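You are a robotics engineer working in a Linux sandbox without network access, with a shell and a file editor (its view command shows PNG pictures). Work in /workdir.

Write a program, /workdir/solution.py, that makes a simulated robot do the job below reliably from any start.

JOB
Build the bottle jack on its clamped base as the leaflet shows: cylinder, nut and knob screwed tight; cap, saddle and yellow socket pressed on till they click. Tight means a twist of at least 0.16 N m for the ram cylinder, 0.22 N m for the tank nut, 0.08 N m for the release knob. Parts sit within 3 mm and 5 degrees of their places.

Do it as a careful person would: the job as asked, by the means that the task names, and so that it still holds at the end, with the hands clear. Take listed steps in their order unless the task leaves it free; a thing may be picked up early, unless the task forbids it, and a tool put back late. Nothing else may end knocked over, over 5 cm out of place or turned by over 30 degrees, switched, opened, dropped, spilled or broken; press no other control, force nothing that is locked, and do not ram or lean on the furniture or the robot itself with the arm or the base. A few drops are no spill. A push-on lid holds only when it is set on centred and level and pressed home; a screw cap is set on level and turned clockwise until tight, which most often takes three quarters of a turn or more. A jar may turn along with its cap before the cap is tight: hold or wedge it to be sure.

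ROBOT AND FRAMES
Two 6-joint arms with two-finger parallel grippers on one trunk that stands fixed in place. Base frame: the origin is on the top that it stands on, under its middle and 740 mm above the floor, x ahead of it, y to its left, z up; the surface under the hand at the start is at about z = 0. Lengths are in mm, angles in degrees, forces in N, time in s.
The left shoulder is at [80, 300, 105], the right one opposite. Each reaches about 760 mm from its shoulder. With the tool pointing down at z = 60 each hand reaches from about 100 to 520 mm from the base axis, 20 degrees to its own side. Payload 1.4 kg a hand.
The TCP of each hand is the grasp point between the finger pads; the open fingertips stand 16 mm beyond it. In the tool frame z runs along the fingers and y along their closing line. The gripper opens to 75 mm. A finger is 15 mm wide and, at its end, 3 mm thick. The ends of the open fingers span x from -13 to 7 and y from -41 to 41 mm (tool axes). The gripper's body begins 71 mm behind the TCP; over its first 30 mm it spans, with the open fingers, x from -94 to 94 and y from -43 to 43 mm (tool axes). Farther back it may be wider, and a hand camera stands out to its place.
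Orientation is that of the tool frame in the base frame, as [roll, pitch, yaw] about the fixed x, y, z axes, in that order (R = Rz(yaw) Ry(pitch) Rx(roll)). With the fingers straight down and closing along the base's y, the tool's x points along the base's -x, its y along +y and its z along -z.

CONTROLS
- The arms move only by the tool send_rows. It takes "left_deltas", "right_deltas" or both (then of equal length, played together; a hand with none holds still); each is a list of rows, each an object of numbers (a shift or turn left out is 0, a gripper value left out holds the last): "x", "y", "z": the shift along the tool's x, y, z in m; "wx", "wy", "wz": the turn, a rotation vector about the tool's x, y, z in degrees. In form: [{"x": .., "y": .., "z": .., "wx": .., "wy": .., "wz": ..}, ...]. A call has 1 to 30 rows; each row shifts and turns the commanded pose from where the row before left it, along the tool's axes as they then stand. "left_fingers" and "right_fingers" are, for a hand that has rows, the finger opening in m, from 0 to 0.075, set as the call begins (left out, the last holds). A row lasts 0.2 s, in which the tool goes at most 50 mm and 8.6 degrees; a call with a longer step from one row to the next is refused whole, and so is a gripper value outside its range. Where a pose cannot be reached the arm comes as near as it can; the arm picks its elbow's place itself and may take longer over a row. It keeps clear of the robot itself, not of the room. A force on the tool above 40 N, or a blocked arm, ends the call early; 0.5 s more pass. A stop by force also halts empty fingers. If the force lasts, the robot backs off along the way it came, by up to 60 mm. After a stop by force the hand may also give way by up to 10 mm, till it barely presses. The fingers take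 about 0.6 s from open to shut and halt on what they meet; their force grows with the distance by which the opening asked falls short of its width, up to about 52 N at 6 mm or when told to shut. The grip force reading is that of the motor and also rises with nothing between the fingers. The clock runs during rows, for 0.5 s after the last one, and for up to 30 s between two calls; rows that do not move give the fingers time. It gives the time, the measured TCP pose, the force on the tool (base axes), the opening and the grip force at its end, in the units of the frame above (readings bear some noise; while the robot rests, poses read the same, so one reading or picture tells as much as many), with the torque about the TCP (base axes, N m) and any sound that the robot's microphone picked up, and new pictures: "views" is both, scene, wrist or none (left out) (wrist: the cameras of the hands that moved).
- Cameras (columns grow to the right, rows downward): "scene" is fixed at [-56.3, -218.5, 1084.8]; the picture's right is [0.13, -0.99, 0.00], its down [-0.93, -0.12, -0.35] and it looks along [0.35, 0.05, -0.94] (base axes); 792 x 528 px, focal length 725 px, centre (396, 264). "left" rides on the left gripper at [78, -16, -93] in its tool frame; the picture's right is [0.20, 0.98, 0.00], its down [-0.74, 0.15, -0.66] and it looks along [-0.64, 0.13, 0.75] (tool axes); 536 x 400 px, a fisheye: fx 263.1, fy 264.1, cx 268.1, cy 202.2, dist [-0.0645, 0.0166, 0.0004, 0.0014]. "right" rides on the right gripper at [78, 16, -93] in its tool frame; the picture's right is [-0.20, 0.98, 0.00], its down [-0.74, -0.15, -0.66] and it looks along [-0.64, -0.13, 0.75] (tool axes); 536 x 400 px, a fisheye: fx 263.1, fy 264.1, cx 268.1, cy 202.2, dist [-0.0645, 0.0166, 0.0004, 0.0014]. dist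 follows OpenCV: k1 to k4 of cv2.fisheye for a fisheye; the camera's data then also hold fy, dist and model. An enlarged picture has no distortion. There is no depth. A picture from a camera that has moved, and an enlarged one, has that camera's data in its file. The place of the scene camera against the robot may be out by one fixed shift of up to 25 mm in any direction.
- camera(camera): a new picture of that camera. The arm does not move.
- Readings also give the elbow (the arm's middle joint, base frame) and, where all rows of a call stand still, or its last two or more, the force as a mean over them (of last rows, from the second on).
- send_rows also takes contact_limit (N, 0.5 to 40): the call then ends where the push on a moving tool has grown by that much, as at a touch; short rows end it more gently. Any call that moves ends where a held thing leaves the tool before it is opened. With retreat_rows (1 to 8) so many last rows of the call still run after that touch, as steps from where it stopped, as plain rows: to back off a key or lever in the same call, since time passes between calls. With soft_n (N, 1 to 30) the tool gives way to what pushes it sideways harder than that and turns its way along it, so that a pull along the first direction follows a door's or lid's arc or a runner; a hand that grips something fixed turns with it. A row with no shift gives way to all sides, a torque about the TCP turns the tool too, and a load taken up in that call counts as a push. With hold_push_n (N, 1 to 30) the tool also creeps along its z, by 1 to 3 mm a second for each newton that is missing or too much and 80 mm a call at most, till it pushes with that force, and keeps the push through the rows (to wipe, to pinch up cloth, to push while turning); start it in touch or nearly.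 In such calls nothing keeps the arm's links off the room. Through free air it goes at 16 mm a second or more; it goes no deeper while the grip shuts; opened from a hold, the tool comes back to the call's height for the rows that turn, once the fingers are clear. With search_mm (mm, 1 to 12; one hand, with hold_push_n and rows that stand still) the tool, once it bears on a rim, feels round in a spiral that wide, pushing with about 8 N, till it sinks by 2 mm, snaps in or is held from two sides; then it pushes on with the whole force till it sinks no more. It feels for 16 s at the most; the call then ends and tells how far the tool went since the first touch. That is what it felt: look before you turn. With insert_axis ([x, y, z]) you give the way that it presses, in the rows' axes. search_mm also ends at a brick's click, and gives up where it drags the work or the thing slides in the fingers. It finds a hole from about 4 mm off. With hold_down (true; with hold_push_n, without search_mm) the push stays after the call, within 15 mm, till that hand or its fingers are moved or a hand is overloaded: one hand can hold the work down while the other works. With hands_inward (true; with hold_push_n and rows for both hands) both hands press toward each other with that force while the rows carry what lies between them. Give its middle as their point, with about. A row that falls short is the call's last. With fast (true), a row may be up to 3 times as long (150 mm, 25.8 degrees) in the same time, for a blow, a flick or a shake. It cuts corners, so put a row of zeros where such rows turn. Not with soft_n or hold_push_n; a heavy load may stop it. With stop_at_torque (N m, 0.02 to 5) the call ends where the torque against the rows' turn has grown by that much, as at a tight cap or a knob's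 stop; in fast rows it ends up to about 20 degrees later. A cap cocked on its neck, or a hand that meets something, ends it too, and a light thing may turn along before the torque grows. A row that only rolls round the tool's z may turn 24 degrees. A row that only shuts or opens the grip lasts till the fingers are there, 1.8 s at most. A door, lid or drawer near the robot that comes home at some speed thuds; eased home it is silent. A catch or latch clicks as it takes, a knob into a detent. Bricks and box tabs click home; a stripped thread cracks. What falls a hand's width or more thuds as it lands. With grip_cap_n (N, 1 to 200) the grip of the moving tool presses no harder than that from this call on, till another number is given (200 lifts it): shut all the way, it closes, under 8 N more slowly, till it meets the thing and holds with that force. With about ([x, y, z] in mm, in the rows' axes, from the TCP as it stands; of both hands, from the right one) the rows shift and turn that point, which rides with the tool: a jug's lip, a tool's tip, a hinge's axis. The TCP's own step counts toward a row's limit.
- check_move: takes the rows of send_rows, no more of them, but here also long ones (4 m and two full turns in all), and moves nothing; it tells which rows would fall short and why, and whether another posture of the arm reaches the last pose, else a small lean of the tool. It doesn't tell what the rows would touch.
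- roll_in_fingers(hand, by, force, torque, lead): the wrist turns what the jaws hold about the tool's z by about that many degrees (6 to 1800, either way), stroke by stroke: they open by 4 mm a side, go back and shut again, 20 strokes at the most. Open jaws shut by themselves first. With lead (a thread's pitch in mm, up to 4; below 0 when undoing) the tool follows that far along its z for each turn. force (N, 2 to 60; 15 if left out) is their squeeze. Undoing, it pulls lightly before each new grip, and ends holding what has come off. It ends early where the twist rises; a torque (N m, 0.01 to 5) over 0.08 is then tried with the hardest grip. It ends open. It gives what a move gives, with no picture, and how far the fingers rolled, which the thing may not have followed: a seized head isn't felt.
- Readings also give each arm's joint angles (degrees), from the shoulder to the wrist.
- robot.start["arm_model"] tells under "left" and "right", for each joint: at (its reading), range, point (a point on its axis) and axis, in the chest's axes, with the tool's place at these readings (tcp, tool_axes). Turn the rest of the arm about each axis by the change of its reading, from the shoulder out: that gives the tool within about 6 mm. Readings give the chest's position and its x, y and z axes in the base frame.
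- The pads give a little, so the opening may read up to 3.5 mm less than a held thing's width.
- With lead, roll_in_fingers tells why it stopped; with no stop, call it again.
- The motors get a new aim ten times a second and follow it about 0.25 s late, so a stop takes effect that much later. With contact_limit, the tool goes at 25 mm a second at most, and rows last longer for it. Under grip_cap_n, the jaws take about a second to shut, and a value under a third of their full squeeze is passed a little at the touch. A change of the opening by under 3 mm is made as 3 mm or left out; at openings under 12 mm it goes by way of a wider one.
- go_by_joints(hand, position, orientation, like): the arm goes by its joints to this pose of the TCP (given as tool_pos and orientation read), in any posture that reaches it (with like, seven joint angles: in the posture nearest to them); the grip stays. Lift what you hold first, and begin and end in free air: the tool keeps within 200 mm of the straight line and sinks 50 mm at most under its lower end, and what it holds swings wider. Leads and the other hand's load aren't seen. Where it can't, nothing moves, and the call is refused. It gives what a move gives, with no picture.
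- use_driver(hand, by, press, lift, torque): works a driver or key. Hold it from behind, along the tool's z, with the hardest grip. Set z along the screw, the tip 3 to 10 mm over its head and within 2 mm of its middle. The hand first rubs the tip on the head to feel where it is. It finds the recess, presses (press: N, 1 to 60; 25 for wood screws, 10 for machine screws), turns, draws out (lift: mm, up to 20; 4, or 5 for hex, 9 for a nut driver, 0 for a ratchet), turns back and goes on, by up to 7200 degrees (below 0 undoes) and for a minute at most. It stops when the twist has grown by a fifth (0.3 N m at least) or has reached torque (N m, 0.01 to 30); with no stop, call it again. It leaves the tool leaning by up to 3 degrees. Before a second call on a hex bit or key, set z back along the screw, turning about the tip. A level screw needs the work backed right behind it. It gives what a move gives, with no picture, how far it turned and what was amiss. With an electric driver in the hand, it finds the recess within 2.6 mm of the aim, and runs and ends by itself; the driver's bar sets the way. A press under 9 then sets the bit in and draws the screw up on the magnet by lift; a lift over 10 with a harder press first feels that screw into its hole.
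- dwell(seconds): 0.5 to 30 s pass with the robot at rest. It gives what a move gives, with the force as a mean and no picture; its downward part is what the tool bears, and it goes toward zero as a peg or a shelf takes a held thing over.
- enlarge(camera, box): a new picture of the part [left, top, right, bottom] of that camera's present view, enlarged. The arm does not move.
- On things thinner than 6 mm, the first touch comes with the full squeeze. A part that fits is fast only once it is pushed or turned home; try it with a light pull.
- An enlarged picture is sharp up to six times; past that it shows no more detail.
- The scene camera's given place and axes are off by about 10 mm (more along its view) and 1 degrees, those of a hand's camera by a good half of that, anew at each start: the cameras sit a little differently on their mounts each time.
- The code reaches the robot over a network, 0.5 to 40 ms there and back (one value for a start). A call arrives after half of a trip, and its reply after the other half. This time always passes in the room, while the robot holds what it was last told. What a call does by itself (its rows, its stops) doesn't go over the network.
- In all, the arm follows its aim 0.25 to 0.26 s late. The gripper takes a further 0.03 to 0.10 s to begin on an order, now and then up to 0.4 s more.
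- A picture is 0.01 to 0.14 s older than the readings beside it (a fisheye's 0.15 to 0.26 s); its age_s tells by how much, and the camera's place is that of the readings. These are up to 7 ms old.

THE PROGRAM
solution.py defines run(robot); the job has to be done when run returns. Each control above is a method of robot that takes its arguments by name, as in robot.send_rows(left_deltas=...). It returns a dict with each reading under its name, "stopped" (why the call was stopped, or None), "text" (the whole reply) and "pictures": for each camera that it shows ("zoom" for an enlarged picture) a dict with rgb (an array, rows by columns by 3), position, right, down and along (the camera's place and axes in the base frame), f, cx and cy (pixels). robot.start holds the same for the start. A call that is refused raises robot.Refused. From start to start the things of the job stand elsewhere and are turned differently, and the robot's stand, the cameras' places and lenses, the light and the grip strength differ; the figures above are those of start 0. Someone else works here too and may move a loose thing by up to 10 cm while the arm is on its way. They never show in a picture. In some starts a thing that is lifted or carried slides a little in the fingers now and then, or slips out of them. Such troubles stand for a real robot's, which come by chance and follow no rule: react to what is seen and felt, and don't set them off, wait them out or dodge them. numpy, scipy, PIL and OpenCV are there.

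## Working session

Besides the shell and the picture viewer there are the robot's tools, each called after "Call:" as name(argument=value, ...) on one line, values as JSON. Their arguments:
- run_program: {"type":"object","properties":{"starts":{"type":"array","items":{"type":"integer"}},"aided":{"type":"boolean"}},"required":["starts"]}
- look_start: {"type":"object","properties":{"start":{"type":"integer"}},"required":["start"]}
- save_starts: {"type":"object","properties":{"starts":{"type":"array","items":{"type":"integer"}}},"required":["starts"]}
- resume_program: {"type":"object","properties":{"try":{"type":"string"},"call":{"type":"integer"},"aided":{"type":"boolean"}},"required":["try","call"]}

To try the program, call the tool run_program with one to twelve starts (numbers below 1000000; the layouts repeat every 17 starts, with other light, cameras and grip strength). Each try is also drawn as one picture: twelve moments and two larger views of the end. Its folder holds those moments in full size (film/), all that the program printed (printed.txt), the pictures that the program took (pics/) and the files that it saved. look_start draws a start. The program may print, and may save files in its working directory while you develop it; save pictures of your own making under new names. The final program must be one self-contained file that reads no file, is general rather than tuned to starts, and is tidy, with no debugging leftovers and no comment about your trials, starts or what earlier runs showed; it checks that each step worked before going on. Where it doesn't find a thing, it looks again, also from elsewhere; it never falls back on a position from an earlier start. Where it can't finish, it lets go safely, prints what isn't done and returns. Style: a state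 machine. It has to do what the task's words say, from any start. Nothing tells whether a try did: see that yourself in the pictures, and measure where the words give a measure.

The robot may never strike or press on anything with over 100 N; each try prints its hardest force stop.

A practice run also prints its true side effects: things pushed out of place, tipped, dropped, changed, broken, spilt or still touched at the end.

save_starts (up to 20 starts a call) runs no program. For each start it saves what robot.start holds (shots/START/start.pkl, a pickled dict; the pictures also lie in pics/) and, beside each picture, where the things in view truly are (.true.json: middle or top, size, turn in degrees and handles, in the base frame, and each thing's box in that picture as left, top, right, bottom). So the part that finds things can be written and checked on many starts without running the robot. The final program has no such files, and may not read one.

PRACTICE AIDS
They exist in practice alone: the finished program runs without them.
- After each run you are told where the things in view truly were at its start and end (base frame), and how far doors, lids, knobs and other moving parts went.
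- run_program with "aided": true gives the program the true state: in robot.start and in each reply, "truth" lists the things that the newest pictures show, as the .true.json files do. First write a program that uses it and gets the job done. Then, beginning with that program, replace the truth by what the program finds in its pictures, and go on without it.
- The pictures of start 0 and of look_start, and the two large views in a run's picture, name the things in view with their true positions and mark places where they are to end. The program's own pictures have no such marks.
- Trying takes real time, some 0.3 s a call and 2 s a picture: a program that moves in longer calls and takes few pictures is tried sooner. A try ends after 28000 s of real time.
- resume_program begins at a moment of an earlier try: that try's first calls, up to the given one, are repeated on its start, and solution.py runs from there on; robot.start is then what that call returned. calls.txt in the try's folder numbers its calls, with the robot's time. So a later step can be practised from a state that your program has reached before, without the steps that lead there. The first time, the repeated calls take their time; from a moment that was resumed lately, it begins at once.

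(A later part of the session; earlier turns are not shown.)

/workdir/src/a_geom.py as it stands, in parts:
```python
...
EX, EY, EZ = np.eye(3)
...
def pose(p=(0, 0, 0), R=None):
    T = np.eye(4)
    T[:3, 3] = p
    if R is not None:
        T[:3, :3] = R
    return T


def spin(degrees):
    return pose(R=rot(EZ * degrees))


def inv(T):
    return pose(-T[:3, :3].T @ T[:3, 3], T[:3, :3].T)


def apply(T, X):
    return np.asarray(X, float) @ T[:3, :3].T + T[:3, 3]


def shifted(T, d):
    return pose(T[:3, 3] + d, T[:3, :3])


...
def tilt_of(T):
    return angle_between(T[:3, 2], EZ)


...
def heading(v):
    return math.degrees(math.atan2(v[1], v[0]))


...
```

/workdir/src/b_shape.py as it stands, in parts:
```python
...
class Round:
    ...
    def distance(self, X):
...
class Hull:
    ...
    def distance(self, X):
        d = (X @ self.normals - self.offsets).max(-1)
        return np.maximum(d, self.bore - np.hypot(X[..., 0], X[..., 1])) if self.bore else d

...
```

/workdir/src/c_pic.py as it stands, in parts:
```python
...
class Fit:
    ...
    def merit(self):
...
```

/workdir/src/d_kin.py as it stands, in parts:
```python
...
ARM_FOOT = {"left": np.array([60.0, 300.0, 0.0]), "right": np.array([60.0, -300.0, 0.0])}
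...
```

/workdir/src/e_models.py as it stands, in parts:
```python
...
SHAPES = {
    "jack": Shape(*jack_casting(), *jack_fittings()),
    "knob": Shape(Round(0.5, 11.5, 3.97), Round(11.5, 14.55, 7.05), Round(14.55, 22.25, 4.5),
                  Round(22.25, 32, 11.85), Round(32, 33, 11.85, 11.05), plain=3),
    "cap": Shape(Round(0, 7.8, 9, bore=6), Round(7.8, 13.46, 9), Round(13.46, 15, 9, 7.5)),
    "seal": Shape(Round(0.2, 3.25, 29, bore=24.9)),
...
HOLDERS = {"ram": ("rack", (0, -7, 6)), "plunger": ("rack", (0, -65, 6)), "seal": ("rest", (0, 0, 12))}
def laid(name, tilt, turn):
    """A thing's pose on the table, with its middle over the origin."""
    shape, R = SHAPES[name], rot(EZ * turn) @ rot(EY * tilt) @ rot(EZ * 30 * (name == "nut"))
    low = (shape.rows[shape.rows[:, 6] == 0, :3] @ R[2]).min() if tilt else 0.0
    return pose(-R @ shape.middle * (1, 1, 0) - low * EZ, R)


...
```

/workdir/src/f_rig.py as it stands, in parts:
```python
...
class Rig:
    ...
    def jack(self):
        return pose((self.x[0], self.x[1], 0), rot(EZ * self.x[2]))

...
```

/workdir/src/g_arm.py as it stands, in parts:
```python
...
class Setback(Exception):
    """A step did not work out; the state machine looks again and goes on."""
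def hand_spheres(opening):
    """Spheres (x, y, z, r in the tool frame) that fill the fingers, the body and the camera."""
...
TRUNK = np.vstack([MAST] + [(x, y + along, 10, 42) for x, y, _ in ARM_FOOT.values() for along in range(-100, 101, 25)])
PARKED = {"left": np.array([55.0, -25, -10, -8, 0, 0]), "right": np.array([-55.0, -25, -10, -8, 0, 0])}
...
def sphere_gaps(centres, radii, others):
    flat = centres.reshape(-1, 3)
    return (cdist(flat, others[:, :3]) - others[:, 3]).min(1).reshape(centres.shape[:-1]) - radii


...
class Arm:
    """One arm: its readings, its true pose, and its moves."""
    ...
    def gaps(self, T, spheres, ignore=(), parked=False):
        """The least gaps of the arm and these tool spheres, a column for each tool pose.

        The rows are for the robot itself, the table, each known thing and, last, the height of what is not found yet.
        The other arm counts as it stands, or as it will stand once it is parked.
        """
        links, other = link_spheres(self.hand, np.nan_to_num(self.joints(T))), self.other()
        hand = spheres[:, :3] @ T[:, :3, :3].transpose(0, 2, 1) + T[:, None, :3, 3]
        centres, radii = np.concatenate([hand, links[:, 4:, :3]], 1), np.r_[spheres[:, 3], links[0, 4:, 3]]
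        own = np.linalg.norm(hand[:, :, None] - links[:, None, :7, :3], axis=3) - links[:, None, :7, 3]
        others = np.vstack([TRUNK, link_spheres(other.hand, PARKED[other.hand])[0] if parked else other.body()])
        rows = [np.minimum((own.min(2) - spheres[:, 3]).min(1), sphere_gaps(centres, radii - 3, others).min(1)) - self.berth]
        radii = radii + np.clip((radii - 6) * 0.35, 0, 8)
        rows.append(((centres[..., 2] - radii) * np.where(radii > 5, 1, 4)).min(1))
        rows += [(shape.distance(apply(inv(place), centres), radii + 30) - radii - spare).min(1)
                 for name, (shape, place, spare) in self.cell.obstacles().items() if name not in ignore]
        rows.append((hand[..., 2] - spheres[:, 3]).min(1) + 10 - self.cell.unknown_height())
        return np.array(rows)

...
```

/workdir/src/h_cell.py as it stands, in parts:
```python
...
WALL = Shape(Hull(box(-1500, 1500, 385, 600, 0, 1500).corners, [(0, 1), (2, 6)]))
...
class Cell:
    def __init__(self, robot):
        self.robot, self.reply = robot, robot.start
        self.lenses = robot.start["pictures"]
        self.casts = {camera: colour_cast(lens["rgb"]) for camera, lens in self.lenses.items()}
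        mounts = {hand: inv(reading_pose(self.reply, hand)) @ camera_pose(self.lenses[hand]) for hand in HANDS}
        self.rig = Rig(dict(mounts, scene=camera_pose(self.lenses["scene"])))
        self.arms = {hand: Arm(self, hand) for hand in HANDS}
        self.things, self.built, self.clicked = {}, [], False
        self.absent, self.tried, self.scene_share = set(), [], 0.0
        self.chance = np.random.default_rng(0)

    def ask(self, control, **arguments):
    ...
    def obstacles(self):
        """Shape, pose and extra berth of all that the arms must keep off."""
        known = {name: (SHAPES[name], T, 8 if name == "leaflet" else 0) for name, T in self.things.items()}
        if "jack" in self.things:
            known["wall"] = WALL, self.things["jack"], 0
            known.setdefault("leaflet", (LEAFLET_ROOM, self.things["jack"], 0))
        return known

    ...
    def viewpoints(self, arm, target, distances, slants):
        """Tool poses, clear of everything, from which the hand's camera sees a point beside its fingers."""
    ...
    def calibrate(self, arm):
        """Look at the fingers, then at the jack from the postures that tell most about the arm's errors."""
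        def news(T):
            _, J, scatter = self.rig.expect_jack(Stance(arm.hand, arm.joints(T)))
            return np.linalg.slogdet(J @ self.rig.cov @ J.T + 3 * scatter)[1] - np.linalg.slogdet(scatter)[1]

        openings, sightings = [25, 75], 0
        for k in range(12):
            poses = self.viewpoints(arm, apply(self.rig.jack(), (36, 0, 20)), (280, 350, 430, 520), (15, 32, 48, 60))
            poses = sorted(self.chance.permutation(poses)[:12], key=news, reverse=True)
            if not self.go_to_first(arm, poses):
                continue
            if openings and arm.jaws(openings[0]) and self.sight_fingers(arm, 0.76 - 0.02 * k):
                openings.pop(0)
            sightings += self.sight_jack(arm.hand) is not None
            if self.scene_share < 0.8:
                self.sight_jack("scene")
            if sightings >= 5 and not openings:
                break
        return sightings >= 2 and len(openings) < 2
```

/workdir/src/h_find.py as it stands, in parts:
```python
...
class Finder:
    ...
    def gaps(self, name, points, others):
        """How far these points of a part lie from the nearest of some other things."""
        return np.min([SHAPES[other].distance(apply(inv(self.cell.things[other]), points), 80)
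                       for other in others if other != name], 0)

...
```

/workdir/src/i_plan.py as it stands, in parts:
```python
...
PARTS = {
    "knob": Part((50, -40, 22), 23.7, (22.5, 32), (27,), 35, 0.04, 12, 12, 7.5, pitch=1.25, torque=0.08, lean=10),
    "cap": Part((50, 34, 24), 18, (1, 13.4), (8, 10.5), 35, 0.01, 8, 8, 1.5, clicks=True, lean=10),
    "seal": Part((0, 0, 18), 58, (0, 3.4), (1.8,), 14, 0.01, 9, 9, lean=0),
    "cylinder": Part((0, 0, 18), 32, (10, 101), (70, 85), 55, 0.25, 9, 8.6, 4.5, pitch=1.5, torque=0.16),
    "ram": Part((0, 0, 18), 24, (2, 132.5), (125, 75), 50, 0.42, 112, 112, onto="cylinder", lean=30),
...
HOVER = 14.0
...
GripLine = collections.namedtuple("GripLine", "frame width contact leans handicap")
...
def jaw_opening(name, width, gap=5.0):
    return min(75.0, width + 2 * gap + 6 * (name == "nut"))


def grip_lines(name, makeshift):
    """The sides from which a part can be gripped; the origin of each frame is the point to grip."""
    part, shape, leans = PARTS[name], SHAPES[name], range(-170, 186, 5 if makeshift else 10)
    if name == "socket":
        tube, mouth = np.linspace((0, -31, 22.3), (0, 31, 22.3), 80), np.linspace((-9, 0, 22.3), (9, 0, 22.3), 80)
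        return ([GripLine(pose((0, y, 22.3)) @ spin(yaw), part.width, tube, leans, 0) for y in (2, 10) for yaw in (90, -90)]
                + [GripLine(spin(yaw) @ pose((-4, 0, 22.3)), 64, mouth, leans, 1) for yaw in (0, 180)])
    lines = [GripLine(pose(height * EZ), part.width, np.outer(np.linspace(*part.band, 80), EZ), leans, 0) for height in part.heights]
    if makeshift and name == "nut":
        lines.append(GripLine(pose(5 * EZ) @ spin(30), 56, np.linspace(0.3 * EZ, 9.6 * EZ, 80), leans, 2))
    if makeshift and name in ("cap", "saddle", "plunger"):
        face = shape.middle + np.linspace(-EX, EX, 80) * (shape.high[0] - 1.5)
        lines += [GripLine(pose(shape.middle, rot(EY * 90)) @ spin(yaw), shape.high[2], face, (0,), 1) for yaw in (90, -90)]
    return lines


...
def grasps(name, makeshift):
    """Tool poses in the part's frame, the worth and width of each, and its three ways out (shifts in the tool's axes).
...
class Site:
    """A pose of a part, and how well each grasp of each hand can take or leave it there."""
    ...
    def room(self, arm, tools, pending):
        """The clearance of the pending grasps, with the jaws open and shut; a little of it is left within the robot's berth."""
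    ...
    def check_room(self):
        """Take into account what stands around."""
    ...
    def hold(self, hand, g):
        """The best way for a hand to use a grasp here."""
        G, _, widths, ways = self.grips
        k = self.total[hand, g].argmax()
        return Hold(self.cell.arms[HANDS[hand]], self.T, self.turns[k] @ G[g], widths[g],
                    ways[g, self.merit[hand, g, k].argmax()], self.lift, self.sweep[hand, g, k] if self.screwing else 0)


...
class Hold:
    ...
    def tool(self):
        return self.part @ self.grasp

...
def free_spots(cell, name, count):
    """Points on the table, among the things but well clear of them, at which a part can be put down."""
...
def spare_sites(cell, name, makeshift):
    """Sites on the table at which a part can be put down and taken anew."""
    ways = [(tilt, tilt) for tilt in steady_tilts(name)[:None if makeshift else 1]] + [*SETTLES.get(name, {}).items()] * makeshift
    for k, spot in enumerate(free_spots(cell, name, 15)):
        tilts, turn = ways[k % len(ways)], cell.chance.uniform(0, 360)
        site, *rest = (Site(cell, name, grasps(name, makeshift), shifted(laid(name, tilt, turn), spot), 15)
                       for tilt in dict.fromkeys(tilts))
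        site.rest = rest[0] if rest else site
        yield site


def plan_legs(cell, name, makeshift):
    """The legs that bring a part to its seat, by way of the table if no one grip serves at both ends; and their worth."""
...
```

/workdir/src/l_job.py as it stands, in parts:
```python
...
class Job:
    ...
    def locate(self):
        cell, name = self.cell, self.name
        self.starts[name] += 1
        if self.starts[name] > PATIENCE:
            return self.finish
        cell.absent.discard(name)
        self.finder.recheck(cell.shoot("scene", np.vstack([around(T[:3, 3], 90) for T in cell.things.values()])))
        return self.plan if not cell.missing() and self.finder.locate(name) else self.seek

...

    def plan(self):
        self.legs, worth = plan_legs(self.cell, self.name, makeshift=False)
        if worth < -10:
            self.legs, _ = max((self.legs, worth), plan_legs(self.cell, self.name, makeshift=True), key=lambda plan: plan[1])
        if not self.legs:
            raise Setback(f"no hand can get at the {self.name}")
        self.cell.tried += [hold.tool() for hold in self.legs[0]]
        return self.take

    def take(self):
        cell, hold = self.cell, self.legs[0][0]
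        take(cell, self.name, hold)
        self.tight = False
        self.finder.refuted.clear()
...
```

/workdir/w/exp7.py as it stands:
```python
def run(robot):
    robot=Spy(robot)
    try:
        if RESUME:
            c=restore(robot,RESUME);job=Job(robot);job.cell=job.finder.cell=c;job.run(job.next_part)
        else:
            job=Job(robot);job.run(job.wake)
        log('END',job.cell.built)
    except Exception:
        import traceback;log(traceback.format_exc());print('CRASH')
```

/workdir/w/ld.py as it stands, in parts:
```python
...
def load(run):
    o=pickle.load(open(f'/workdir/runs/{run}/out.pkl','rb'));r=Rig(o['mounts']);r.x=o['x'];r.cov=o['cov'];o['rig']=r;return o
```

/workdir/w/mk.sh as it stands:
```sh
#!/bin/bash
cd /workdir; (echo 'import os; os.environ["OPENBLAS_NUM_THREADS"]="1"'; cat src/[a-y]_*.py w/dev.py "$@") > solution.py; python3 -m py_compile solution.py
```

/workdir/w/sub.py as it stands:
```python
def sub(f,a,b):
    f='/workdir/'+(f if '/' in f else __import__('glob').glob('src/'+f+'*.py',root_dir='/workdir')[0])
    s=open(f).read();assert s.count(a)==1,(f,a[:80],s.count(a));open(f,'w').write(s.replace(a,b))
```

```bash
cd /workdir/w; cat > synth.py <<'E'
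import os;os.environ["OPENBLAS_NUM_THREADS"]="1"
from off import *
import lib
lib.log=lib.keep=lib.trace=lambda *a,**k:None
Arm.is_allowed=lambda s,T,o: s.gaps(T[None],hand_spheres(o),parked=True)[0,0]>-12
LAY={}
for f in glob.glob('/workdir/runs/041_*/state_knob.pkl')+glob.glob('/workdir/runs/038_*/state_knob.pkl'):
    n=int(f.split('start')[1].split('/')[0])%17;d=pickle.load(open(f,'rb'))
    if len(d['things'])==15: LAY.setdefault(n,d['things'])
s0=pickle.load(open('/workdir/shots/14/start.pkl','rb'))
LOOSE=[n for n in PARTS if n not in HOLDERS]
pool=np.array([(inv(t['jack'])@t[n])[:2,3] for t in LAY.values() for n in LOOSE])
def layout(seed):
    r=np.random.default_rng(seed)
    while 1:
        t=LAY[r.choice(list(LAY))];rel={n:inv(t['jack'])@T for n,T in t.items()}
        if r.random()<.7: J=pose((r.choice([274,324,374,424]),r.choice(np.arange(-314,300,50)),0))@spin(-90)
        else: a=r.choice([-45,45]);J=spin(a)@pose((r.choice([224,274,324,374]),-np.sign(a)*r.choice(np.arange(186,500,50)),0))@spin(-90)
        th={n:J@T for n,T in rel.items() if n not in LOOSE}
        ok=lambda n,T:sphere_gaps(apply(T,SHAPES[n].corners),0,TRUNK).min()>8 and (n not in PARTS or cdist([T[:3,3]],list(ARM_FOOT.values())).min()<640)
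        if not all(ok(n,T) for n,T in th.items()) or WALL.distance(apply(inv(J),TRUNK[:,:3]),300).min()<120: continue
        for n in LOOSE:
            while 1:
                T=J@shifted(laid(n,68*(n=='knob' and r.random()<.2),r.uniform(0,360)),np.r_[pool[r.integers(len(pool))]+r.normal(0,25,2),0])
                if ok(n,T) and T[0,3]>0 and min(SHAPES[m].distance(apply(inv(U),apply(T,SHAPES[n].corners)),60).min() for m,U in th.items())>18: break
            th[n]=T
        return th
def cell_for(th):
    class R: start=dict(s0)
    c=Cell(R);c.things=dict(th);c.rig.x[:3]=*th['jack'][:2,3],heading(th['jack'][:3,0])
    for h,a in c.arms.items(): a.q=PARKED[h].copy()
    return c
def plan(c,n):
    legs,w=plan_legs(c,n,False)
    if w<-10: legs,w=max((legs,w),plan_legs(c,n,True),key=lambda p:p[1])
    return legs,w
if __name__=='__main__':
  for seed in range(int(sys.argv[1]),int(sys.argv[2])):
    c=cell_for(layout(seed));out=[];t=time.time()
    cal=[len(c.viewpoints(a,apply(c.rig.jack(),(36,0,20)),(280,350,430,520),(15,32,48,60))) for a in c.arms.values()]
    keepth=c.things;c.things={'jack':keepth['jack']}
    cal=[len(c.viewpoints(a,apply(c.rig.jack(),(36,0,20)),(280,350,430,520),(15,32,48,60))) for a in c.arms.values()]
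    park=[int(a.room()) for a in c.arms.values()];c.things=keepth
    for n in PARTS:
        m=apply(c.things[n],SHAPES[n].middle)
        v=sum(len(c.viewpoints(a,m,np.array([170,230,300,400])+SHAPES[n].radius,(32,45,57))) for a in c.arms.values())
        legs,w=plan(c,n)
        if w<-9 or v<6: out.append(f'{n}@{m[0]:.0f},{m[1]:.0f} legs{len(legs)} w{w:.0f} v{v}')
        c.things[n]=c.rig.jack()@pose(PARTS[n].seat);c.built.append(n)
    print(seed,c.rig.x[:3].round().astype(int),'cal',cal,'park',park,out,'%.0fs'%(time.time()-t),flush=True)
E
(timeout 560 python3 synth.py 0 30 > synth0.txt 2>&1 & timeout 560 python3 synth.py 30 60 > synth1.txt 2>&1; wait); cat synth0.txt synth1.txt | cut -c1-230
```

```text
0 [ 374 -114  -90] cal [55, 30] park [73, 73] [] 12s
1 [325  -8 -45] cal [36, 41] park [38, 73] [] 9s
2 [324  36 -90] cal [43, 43] park [73, 73] [] 9s
3 [ 274 -214  -90] cal [40, 2] park [73, 73] [] 8s
4 [424 286 -90] cal [30, 37] park [73, 73] [] 6s
5 [431 -44 -45] cal [55, 49] park [38, 73] [] 7s
6 [374 286 -90] cal [20, 43] park [73, 73] [] 7s
7 [537 -79 -45] cal [44, 64] park [38, 73] ['knob@606,-458 legs0 w-1000 v184'] 7s
8 [361 -44 -45] cal [38, 38] park [38, 73] [] 9s
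9 [ 424 -264  -90] cal [33, 30] park [73, 73] [] 7s
10 [424 186 -90] cal [38, 57] park [73, 73] [] 7s
11 [ 324 -264  -90] cal [29, 7] park [73, 73] ['knob@220,-246 legs2 w-10 v89', 'cap@123,-292 legs0 w-1000 v27'] 14s
12 [274 -14 -90] cal [35, 23] park [73, 73] [] 9s
13 [ 467 -150  -45] cal [38, 47] park [38, 73] [] 6s
14 [ 424 -264  -90] cal [33, 30] park [73, 73] [] 6s
15 [361 -44 -45] cal [38, 38] park [38, 73] ['knob@251,284 legs2 w-9 v94'] 13s
16 [374 136 -90] cal [30, 57] park [73, 73] [] 7s
17 [424 -64 -90] cal [58, 40] park [73, 73] [] 7s
18 [ 431  -98 -135] cal [59, 35] park [73, 38] ['knob@273,-216 legs2 w-9 v134'] 7s
19 [ 274 -314  -90] cal [30, 1] park [73, 73] [] 7s
20 [324 236 -90] cal [11, 53] park [73, 73] [] 7s
21 [424 -14 -90] cal [55, 50] park [73, 73] ['knob@303,-138 legs2 w-9 v260', 'cap@550,-8 legs0 w-1000 v199'] 8s
22 [324 286 -90] cal [9, 46] park [73, 73] ['cap@267,74 legs0 w-1000 v273'] 7s
23 [ 374 -164  -90] cal [52, 24] park [73, 73] ['socket@149,-317 legs0 w-1000 v35'] 18s
24 [324 186 -90] cal [12, 53] park [73, 73] [] 8s
25 [ 274 -164  -90] cal [50, 4] park [73, 73] [] 10s
26 [502  27 -45] cal [62, 64] park [38, 73] [] 7s
27 [374 286 -90] cal [20, 43] park [73, 73] [] 8s
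28 [274 186 -90] cal [6, 46] park [73, 73] ['knob@137,207 legs0 w-1000 v60', 'socket@68,30 legs2 w-9 v94'] 14s
29 [ 274 -214  -90] cal [40, 2] park [73, 73] [] 7s
30 [274 -64 -90] cal [42, 14] park [73, 73] ['nut@170,308 legs2 w-11 v39'] 18s
31 [424  36 -90] cal [52, 53] park [73, 73] [] 7s
32 [374  86 -90] cal [39, 47] park [73, 73] [] 7s
33 [374  36 -90] cal [42, 42] park [73, 73] [] 7s
34 [ 374 -164  -90] cal [52, 24] park [73, 73] [] 9s
35 [324 286 -90] cal [9, 46] park [73, 73] ['socket@622,505 legs2 w-9 v158'] 8s
36 [274 -64 -90] cal [42, 14] park [73, 73] [] 8s
37 [ 374 -164  -90] cal [52, 24] park [73, 73] [] 7s
38 [324 -64 -90] cal [50, 27] park [73, 73] [] 8s
39 [374 136 -90] cal [30, 57] park [73, 73] [] 9s
40 [374 -64 -90] cal [57, 32] park [73, 73] [] 8s
41 [361  98 -45] cal [37, 52] park [38, 73] [] 8s
42 [424 -64 -90] cal [58, 40] park [73, 73] [] 6s
43 [374  36 -90] cal [42, 42] park [73, 73] [] 8s
44 [274  86 -90] cal [22, 35] park [73, 73] [] 9s
45 [374 -14 -90] cal [47, 40] park [73, 73] [] 8s
46 [424  36 -90] cal [52, 53] park [73, 73] ['nut@547,68 legs2 w-9 v159'] 8s
47 [431 -44 -45] cal [55, 49] park [38, 73] ['knob@486,31 legs2 w-9 v302'] 7s
48 [424  86 -90] cal [48, 55] park [73, 73] [] 7s
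49 [ 324 -314  -90] cal [25, 9] park [73, 73] [] 7s
50 [502  27 -45] cal [62, 64] park [38, 73] [] 12s
51 [ 424 -114  -90] cal [58, 39] park [73, 73] [] 8s
52 [374 -14 -90] cal [47, 40] park [73, 73] ['knob@406,311 legs2 w-10 v220'] 8s
53 [ 467  -62 -135] cal [61, 47] park [73, 38] ['nut@593,-113 legs0 w-1000 v78', 'saddle@591,-208 legs0 w-1000 v37'] 8s
54 [274 -14 -90] cal [35, 23] park [73, 73] [] 10s
55 [325  -8 -45] cal [36, 41] park [38, 73] [] 9s
56 [374 286 -90] cal [20, 43] park [73, 73] ['nut@558,246 legs0 w-1000 v81'] 8s
57 [374 236 -90] cal [24, 54] park [73, 73] [] 8s
58 [324 186 -90] cal [12, 53] park [73, 73] [] 8s
59 [361  98 -45] cal [37, 52] park [38, 73] ['cap@470,192 legs0 w-1000 v142'] 7s
```

```bash
cd /workdir/w; cat > synth2.py <<'E'
from synth import *
def near(th,n):
    P=apply(th[n],SHAPES[n].rows[:,:3]);g={m:SHAPES[m].distance(apply(inv(U),P),200).min() for m,U in th.items() if m!=n}
    g['wall']=WALL.distance(apply(inv(th['jack']),P),300).min();g['trunk']=sphere_gaps(P,0,TRUNK).min()
    return g
real=collections.defaultdict(list)
for k,th in LAY.items():
    for n in LOOSE:
        for m,v in near(th,n).items(): real[m if m not in LOOSE else 'tall' if m in('tank','cylinder') else 'loose'].append(round(v))
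print({m:sorted(v)[:7] for m,v in real.items()})
for seed,n in[(7,'knob'),(11,'cap'),(21,'cap'),(22,'cap'),(23,'socket'),(28,'knob'),(53,'nut'),(53,'saddle'),(56,'nut'),(59,'cap')]:
    th=layout(seed);print(seed,n,'tilt',round(tilt_of(th[n])),[(m,round(v)) for m,v in sorted(near(th,n).items(),key=lambda x:x[1])[:3]],cdist([th[n][:3,3]],list(ARM_FOOT.values())).round())
E
python3 synth2.py
```

```text
{'jack': [1, 1, 2, 3, 6, 7, 9], 'leaflet': [23, 26, 31, 35, 36, 41, 46], 'rack': [28, 39, 41, 53, 54, 55, 57], 'rest': [0, 2, 19, 34, 39, 46, 46], 'ram': [81, 81, 115, 116, 121, 124, 128], 'plunger': [58, 64, 82, 106, 106, 109, 110], 'seal': [14, 17, 48, 49, 50, 60, 74], 'loose': [32, 33, 33, 33, 36, 37, 37], 'tall': [36, 37, 42, 43, 47, 48, 48], 'stand': [22, 24, 28, 29, 32, 32, 33], 'wall': [106, 115, 170, 172, 194, 198, 205], 'trunk': [11, 15, 17, 18, 24, 25, 34]}
7 knob tilt 0 [('rest', 38), ('seal', 45), ('saddle', 158)] [[934. 568.]]
11 cap tilt 0 [('trunk', 13), ('knob', 79), ('cylinder', 134)] [[595.  64.]]
21 cap tilt 0 [('nut', -5), ('leaflet', 62), ('jack', 67)] [[578. 570.]]
22 cap tilt 0 [('nut', -1), ('socket', 39), ('jack', 60)] [[306. 427.]]
23 socket tilt 0 [('trunk', 20), ('nut', 38), ('rest', 78)] [[624.  91.]]
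28 knob tilt 0 [('tank', -1), ('trunk', 24), ('saddle', 64)] [[121. 513.]]
53 nut tilt 0 [('cap', 34), ('jack', 51), ('saddle', 52)] [[674. 565.]]
53 saddle tilt 0 [('leaflet', 28), ('nut', 52), ('jack', 126)] [[735. 539.]]
56 nut tilt 0 [('leaflet', 30), ('jack', 107), ('stand', 123)] [[501. 739.]]
59 cap tilt 0 [('tank', -2), ('rack', 73), ('leaflet', 75)] [[424. 640.]]
```

```bash
cd /workdir/w; sed -i 's/apply(T,SHAPES\[n\].corners)),60).min() for m,U in th.items())>18/apply(T,SHAPES[n].rows[:,:3])),60).min()-12*(m in LOOSE) for m,U in th.items())>20/' synth.py; cp synth.py synthB.py; sed -i 's/apply(T,SHAPES\[n\].rows\[:,:3\])),60).min()-12\*(m in LOOSE) for m,U in th.items())>20/apply(T,SHAPES[n].corners)),60).min() for m,U in th.items())>18/' synth.py; cat > synth3.py <<'E'
from synth import *
def why(th,n):
    c=cell_for(th)
    for m in PARTS:
        if m==n:break
        c.things[m]=c.rig.jack()@pose(PARTS[m].seat)
    g=grasps(n,True);p=PARTS[n]
    for nm,s in(('src',Site(c,n,g,c.things[n],15)),('seat',Site(c,n,g,c.rig.jack()@pose(p.seat),p.clear+HOVER,seat=True))):
        b=[(m.max(2)>-500).sum() for m in s.merit];w0=s.worth.max(1);ok=s.merit.max(3)>-500;s.check_room();print('  ',nm,b,w0.round(1),'->',s.worth.max(1).round(1))
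        if s.worth.max()<-500:
            for h,a in enumerate(c.arms.values()):
                if ok[h].any():
                    G=a.gaps(s.tools[ok[h]],hand_spheres(jaw_opening(n,p.width,4)),[n],True);k=G.min(0).argmax()
                    print('     best',{m:round(v,1) for m,v in zip(['self','table']+[m for m in c.obstacles() if m!=n],G[:,k]) if v<8},'min',G[:,k].min().round(1))
if __name__=='__main__':
  for seed,n in[(7,'knob'),(11,'cap'),(23,'socket'),(53,'nut'),(53,'saddle'),(56,'nut')]:
    print(seed,n);why(layout(seed),n)
E
python3 synth3.py 2>&1 | sed 's/np.int64//g;s/np.float64//g'
```

```text
7 knob
   src [(0), (181)] [-1000.    -0.] -> [-1000.     -0.2]
   seat [(49), (448)] [-3.5 -0.4] -> [-1000.     -2.4]
11 cap
   src [(90), (1228)] [-0. -0.] -> [-1000. -1000.]
     best {'self': (-32.8), 'table': (6.5), 'rack': (-19.5)} min -32.8
     best {'self': (-26.9), 'table': (5.0)} min -26.9
   seat [(0), (2123)] [-1000.    -0.] -> [-1000.     -1.2]
23 socket
   src [(4), (309)] [-0.3 -0.1] -> [-1000.     -2.9]
   seat [(0), (202)] [-1000.    -0.] -> [-1000.     -0.6]
53 nut
   src [(0), (23)] [-1000.     -0.1] -> [-1000. -1000.]
     best {'jack': (-2.1), 'ram': (6.7), 'cap': (-9.8), 'cylinder': (2.7), 'tank': (-9.3)} min -9.8
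   seat [(417), (698)] [-1.7 -0.5] -> [-2.3 -1.3]
53 saddle
   src [(0), (110)] [-1000.    -0.] -> [-1000. -1000.]
     best {'leaflet': (-7.9), 'ram': (6.3), 'cylinder': (5.2), 'tank': (-2.1), 'nut': (-6.8)} min -7.9
   seat [(36), (168)] [-0. -0.] -> [-1.3 -1.2]
56 nut
   src [(55), (0)] [   -0. -1000.] -> [-1000. -1000.]
     best {'leaflet': (-2.8)} min -2.8
   seat [(1097), (121)] [-0.3 -5. ] -> [   -1.1 -1000. ]
```

```bash
cd /workdir/w; cat > synth4.py <<'E'
from synth import *
c=cell_for(layout(7));n='knob';g=grasps(n,True);p=PARTS[n]
lean=np.degrees(np.arctan2(g.poses[:,0,2],-g.poses[:,2,2])).round()
def show(nm,s):
    s.check_room();print(nm,[sorted(set(lean[w>-500].astype(int).tolist())) for w in s.worth])
show('src',Site(c,n,g,c.things[n],15));show('seat',Site(c,n,g,c.rig.jack()@pose(p.seat),p.clear+HOVER,seat=True))
A=set();B=set()
for k in range(3):
  for s in spare_sites(c,n,True):
    s.check_room();s.rest.check_room();A|=set(lean[s.worth.max(0)>-500].tolist());B|=set(lean[s.rest.worth.max(0)>-500].tolist())
print('leave',sorted(map(int,A)));print('take',sorted(map(int,B)))
E
python3 synth4.py
```

```text
src [[], [-45, -40, -35, -30, -25, 30, 35, 40, 45, 50]]
seat [[], [20]]
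leave [-135, -130, -125, -120, -115, -110, -105, -100, -95, -90, -85, -80, -75, -70, -65, -60, -55, -50, -45, -40, -35, -30, -25, -20, 30, 35, 40, 45, 50, 55, 60, 65, 70, 75, 80, 85, 90, 95, 100, 105, 110, 115, 120, 125, 130, 135, 140, 145]
take [-105, -100, -95, -90, -85, -80, -75, -70, -65, -60, -55, -50, -45, -40, -35, -30, -25, -20, 30, 35, 40, 45, 50, 55, 60, 65, 70, 75, 80, 85, 90, 95, 100, 105, 110, 115]
```

```bash
cd /workdir/w; python3 - <<'E'
from sub import sub
sub('g_arm','radii = radii + np.clip((radii - 6) * 0.35, 0, 8)','radii = radii + np.clip((radii - 6) * 0.35, 0, 8) * self.cell.caution')
sub('h_cell','''8 if name == "leaflet" else 0) for''','''8 * self.caution * (name == "leaflet")) for''')
sub('h_cell','''        self.chance = np.random.default_rng(0)
''','''        self.caution = 1.0     # the share of the usual berth that the arms give to things
        self.chance = np.random.default_rng(0)
''')
sub('h_cell','''            poses = self.viewpoints(arm, apply(self.rig.jack(), (36, 0, 20)), (280, 350, 430, 520), (15, 32, 48, 60))
''','''            target = apply(self.rig.jack(), self.chance.normal((36, 0, 20), 15))
            poses = self.viewpoints(arm, target, (280, 330, 380, 440, 520), (15, 32, 41, 50, 60))
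''')
sub('i_plan','''        lines.append(GripLine(pose(5 * EZ) @ spin(30), 56, np.linspace(0.3 * EZ, 9.6 * EZ, 80), leans, 2))
''','''        flange = np.linspace(0.3 * EZ, 9.6 * EZ, 80)
        lines += [GripLine(pose(5 * EZ) @ spin(yaw), 56, flange, leans, 2) for yaw in (15, 30, 45)]
''')
sub('i_plan','''    for k, spot in enumerate(free_spots(cell, name, 15)):
''','''    ways += [(0, 0)] * (cell.caution < 1)
    for k, spot in enumerate(free_spots(cell, name, 15)):
''')
sub('l_job','''        cell.absent.discard(name)
''','''        cell.absent.discard(name)
        cell.caution = 1.0
''')
sub('l_job','''    def plan(self):
        self.legs, worth = plan_legs(self.cell, self.name, makeshift=False)
        if worth < -10:
            self.legs, _ = max((self.legs, worth), plan_legs(self.cell, self.name, makeshift=True), key=lambda plan: plan[1])
        if not self.legs:
            raise Setback(f"no hand can get at the {self.name}")
        self.cell.tried += [hold.tool() for hold in self.legs[0]]
''','''    def plan(self):
        """Try the plain grips, then the makeshift ones and, if a second look has not helped, those with less room."""
        cell, name = self.cell, self.name
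        self.legs, worth = plan_legs(cell, name, makeshift=False)
        if worth < -10:
            self.legs, _ = max((self.legs, worth), plan_legs(cell, name, makeshift=True), key=lambda plan: plan[1])
        while not self.legs and self.failed == self.plan and cell.caution > 0.2:
            cell.caution -= 0.45
            self.legs, _ = plan_legs(cell, name, makeshift=True)
        if not self.legs:
            raise Setback(f"no hand can get at the {name}")
        cell.tried += [hold.tool() for hold in self.legs[0]]
''')
for f in('synth.py','synthB.py'):
    s=open(f).read()
    s=s.replace("    return legs,w\n","    while not legs and c.caution>.2: c.caution-=.45;legs,w=plan_legs(c,n,True)\n    return legs,w\n").replace("def plan(c,n):\n","def plan(c,n):\n    c.caution=1\n")
    s=s.replace("if w<-9 or v<6:","if w<-11 or v<6 or c.caution<1:").replace(" v{v}')"," v{v} c{c.caution:.1f}')").replace("print(seed,c.rig.x[:3].round().astype(int),'cal',cal,'park',park,out,","print(seed,c.rig.x[:3].round().astype(int),'cal',min(cal),out,")
    s=s.replace("range(int(sys.argv[1]),int(sys.argv[2]))","eval(sys.argv[1])")
    open(f,'w').write(s)
E
(timeout 560 python3 synth.py "[7,11,23,53,56,3,19]" > synth0.txt 2>&1;  timeout 400 python3 synthB.py "range(160,200)" > synth2.txt 2>&1) & timeout 570 python3 synthB.py "range(100,160)" > synth1.txt 2>&1; wait; cat synth0.txt; cat synth1.txt synth2.txt | wc -l;  cat synth1.txt synth2.txt | grep -v '\[\]' | cut -c1-200
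```

```text
7 [537 -79 -45] cal 44 ['knob@606,-458 legs2 w-7 v184 c0.6'] 18s
11 [ 324 -264  -90] cal 7 ['cap@123,-292 legs0 w-1000 v27 c0.1'] 16s
23 [ 374 -164  -90] cal 24 ['socket@149,-317 legs0 w-1000 v35 c0.1'] 29s
53 [ 467  -62 -135] cal 47 ['nut@593,-113 legs0 w-1000 v78 c0.1', 'saddle@591,-208 legs1 w-9 v65 c0.1'] 10s
56 [374 286 -90] cal 20 ['nut@558,246 legs1 w-5 v81 c0.6'] 9s
3 [ 274 -214  -90] cal 2 [] 8s
19 [ 274 -314  -90] cal 1 [] 9s
98
102 [ 274 -164  -90] cal 4 ['nut@168,-319 legs2 w-11 v24 c1.0'] 16s
105 [361  98 -45] cal 37 ['saddle@133,344 legs0 w-1000 v18 c0.1'] 30s
112 [ 537   79 -135] cal 58 ['cap@693,324 legs0 w-1000 v68 c0.1'] 6s
120 [424  36 -90] cal 52 ['socket@142,-318 legs0 w-1000 v42 c0.1'] 18s
124 [ 573 -115  -45] cal 38 ['knob@390,-135 legs0 w-1000 v338 c0.1', 'nut@617,-13 legs2 w-13 v181 c0.1', 'socket@366,-258 legs0 w-1000 v282 c0.1'] 17s
128 [374 236 -90] cal 24 ['knob@135,283 legs1 w-6 v48 c0.1'] 20s
146 [424 286 -90] cal 30 ['cap@641,567 legs0 w-1000 v68 c0.1', 'cylinder@137,313 legs0 w-1000 v29 c0.1'] 46s
154 [374 236 -90] cal 24 ['knob@133,322 legs2 w-12 v31 c1.0'] 14s
167 [274 186 -90] cal 6 ['cap@125,289 legs0 w-1000 v31 c0.1'] 18s
194 [431  98 -45] cal 49 ['cylinder@133,323 legs0 w-1000 v41 c0.1'] 48s
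```

```bash
cd /workdir; echo "RESUME=None" > w/cfg.py; w/mk.sh w/cfg.py w/exp7.py
```

```text
(no output)
```

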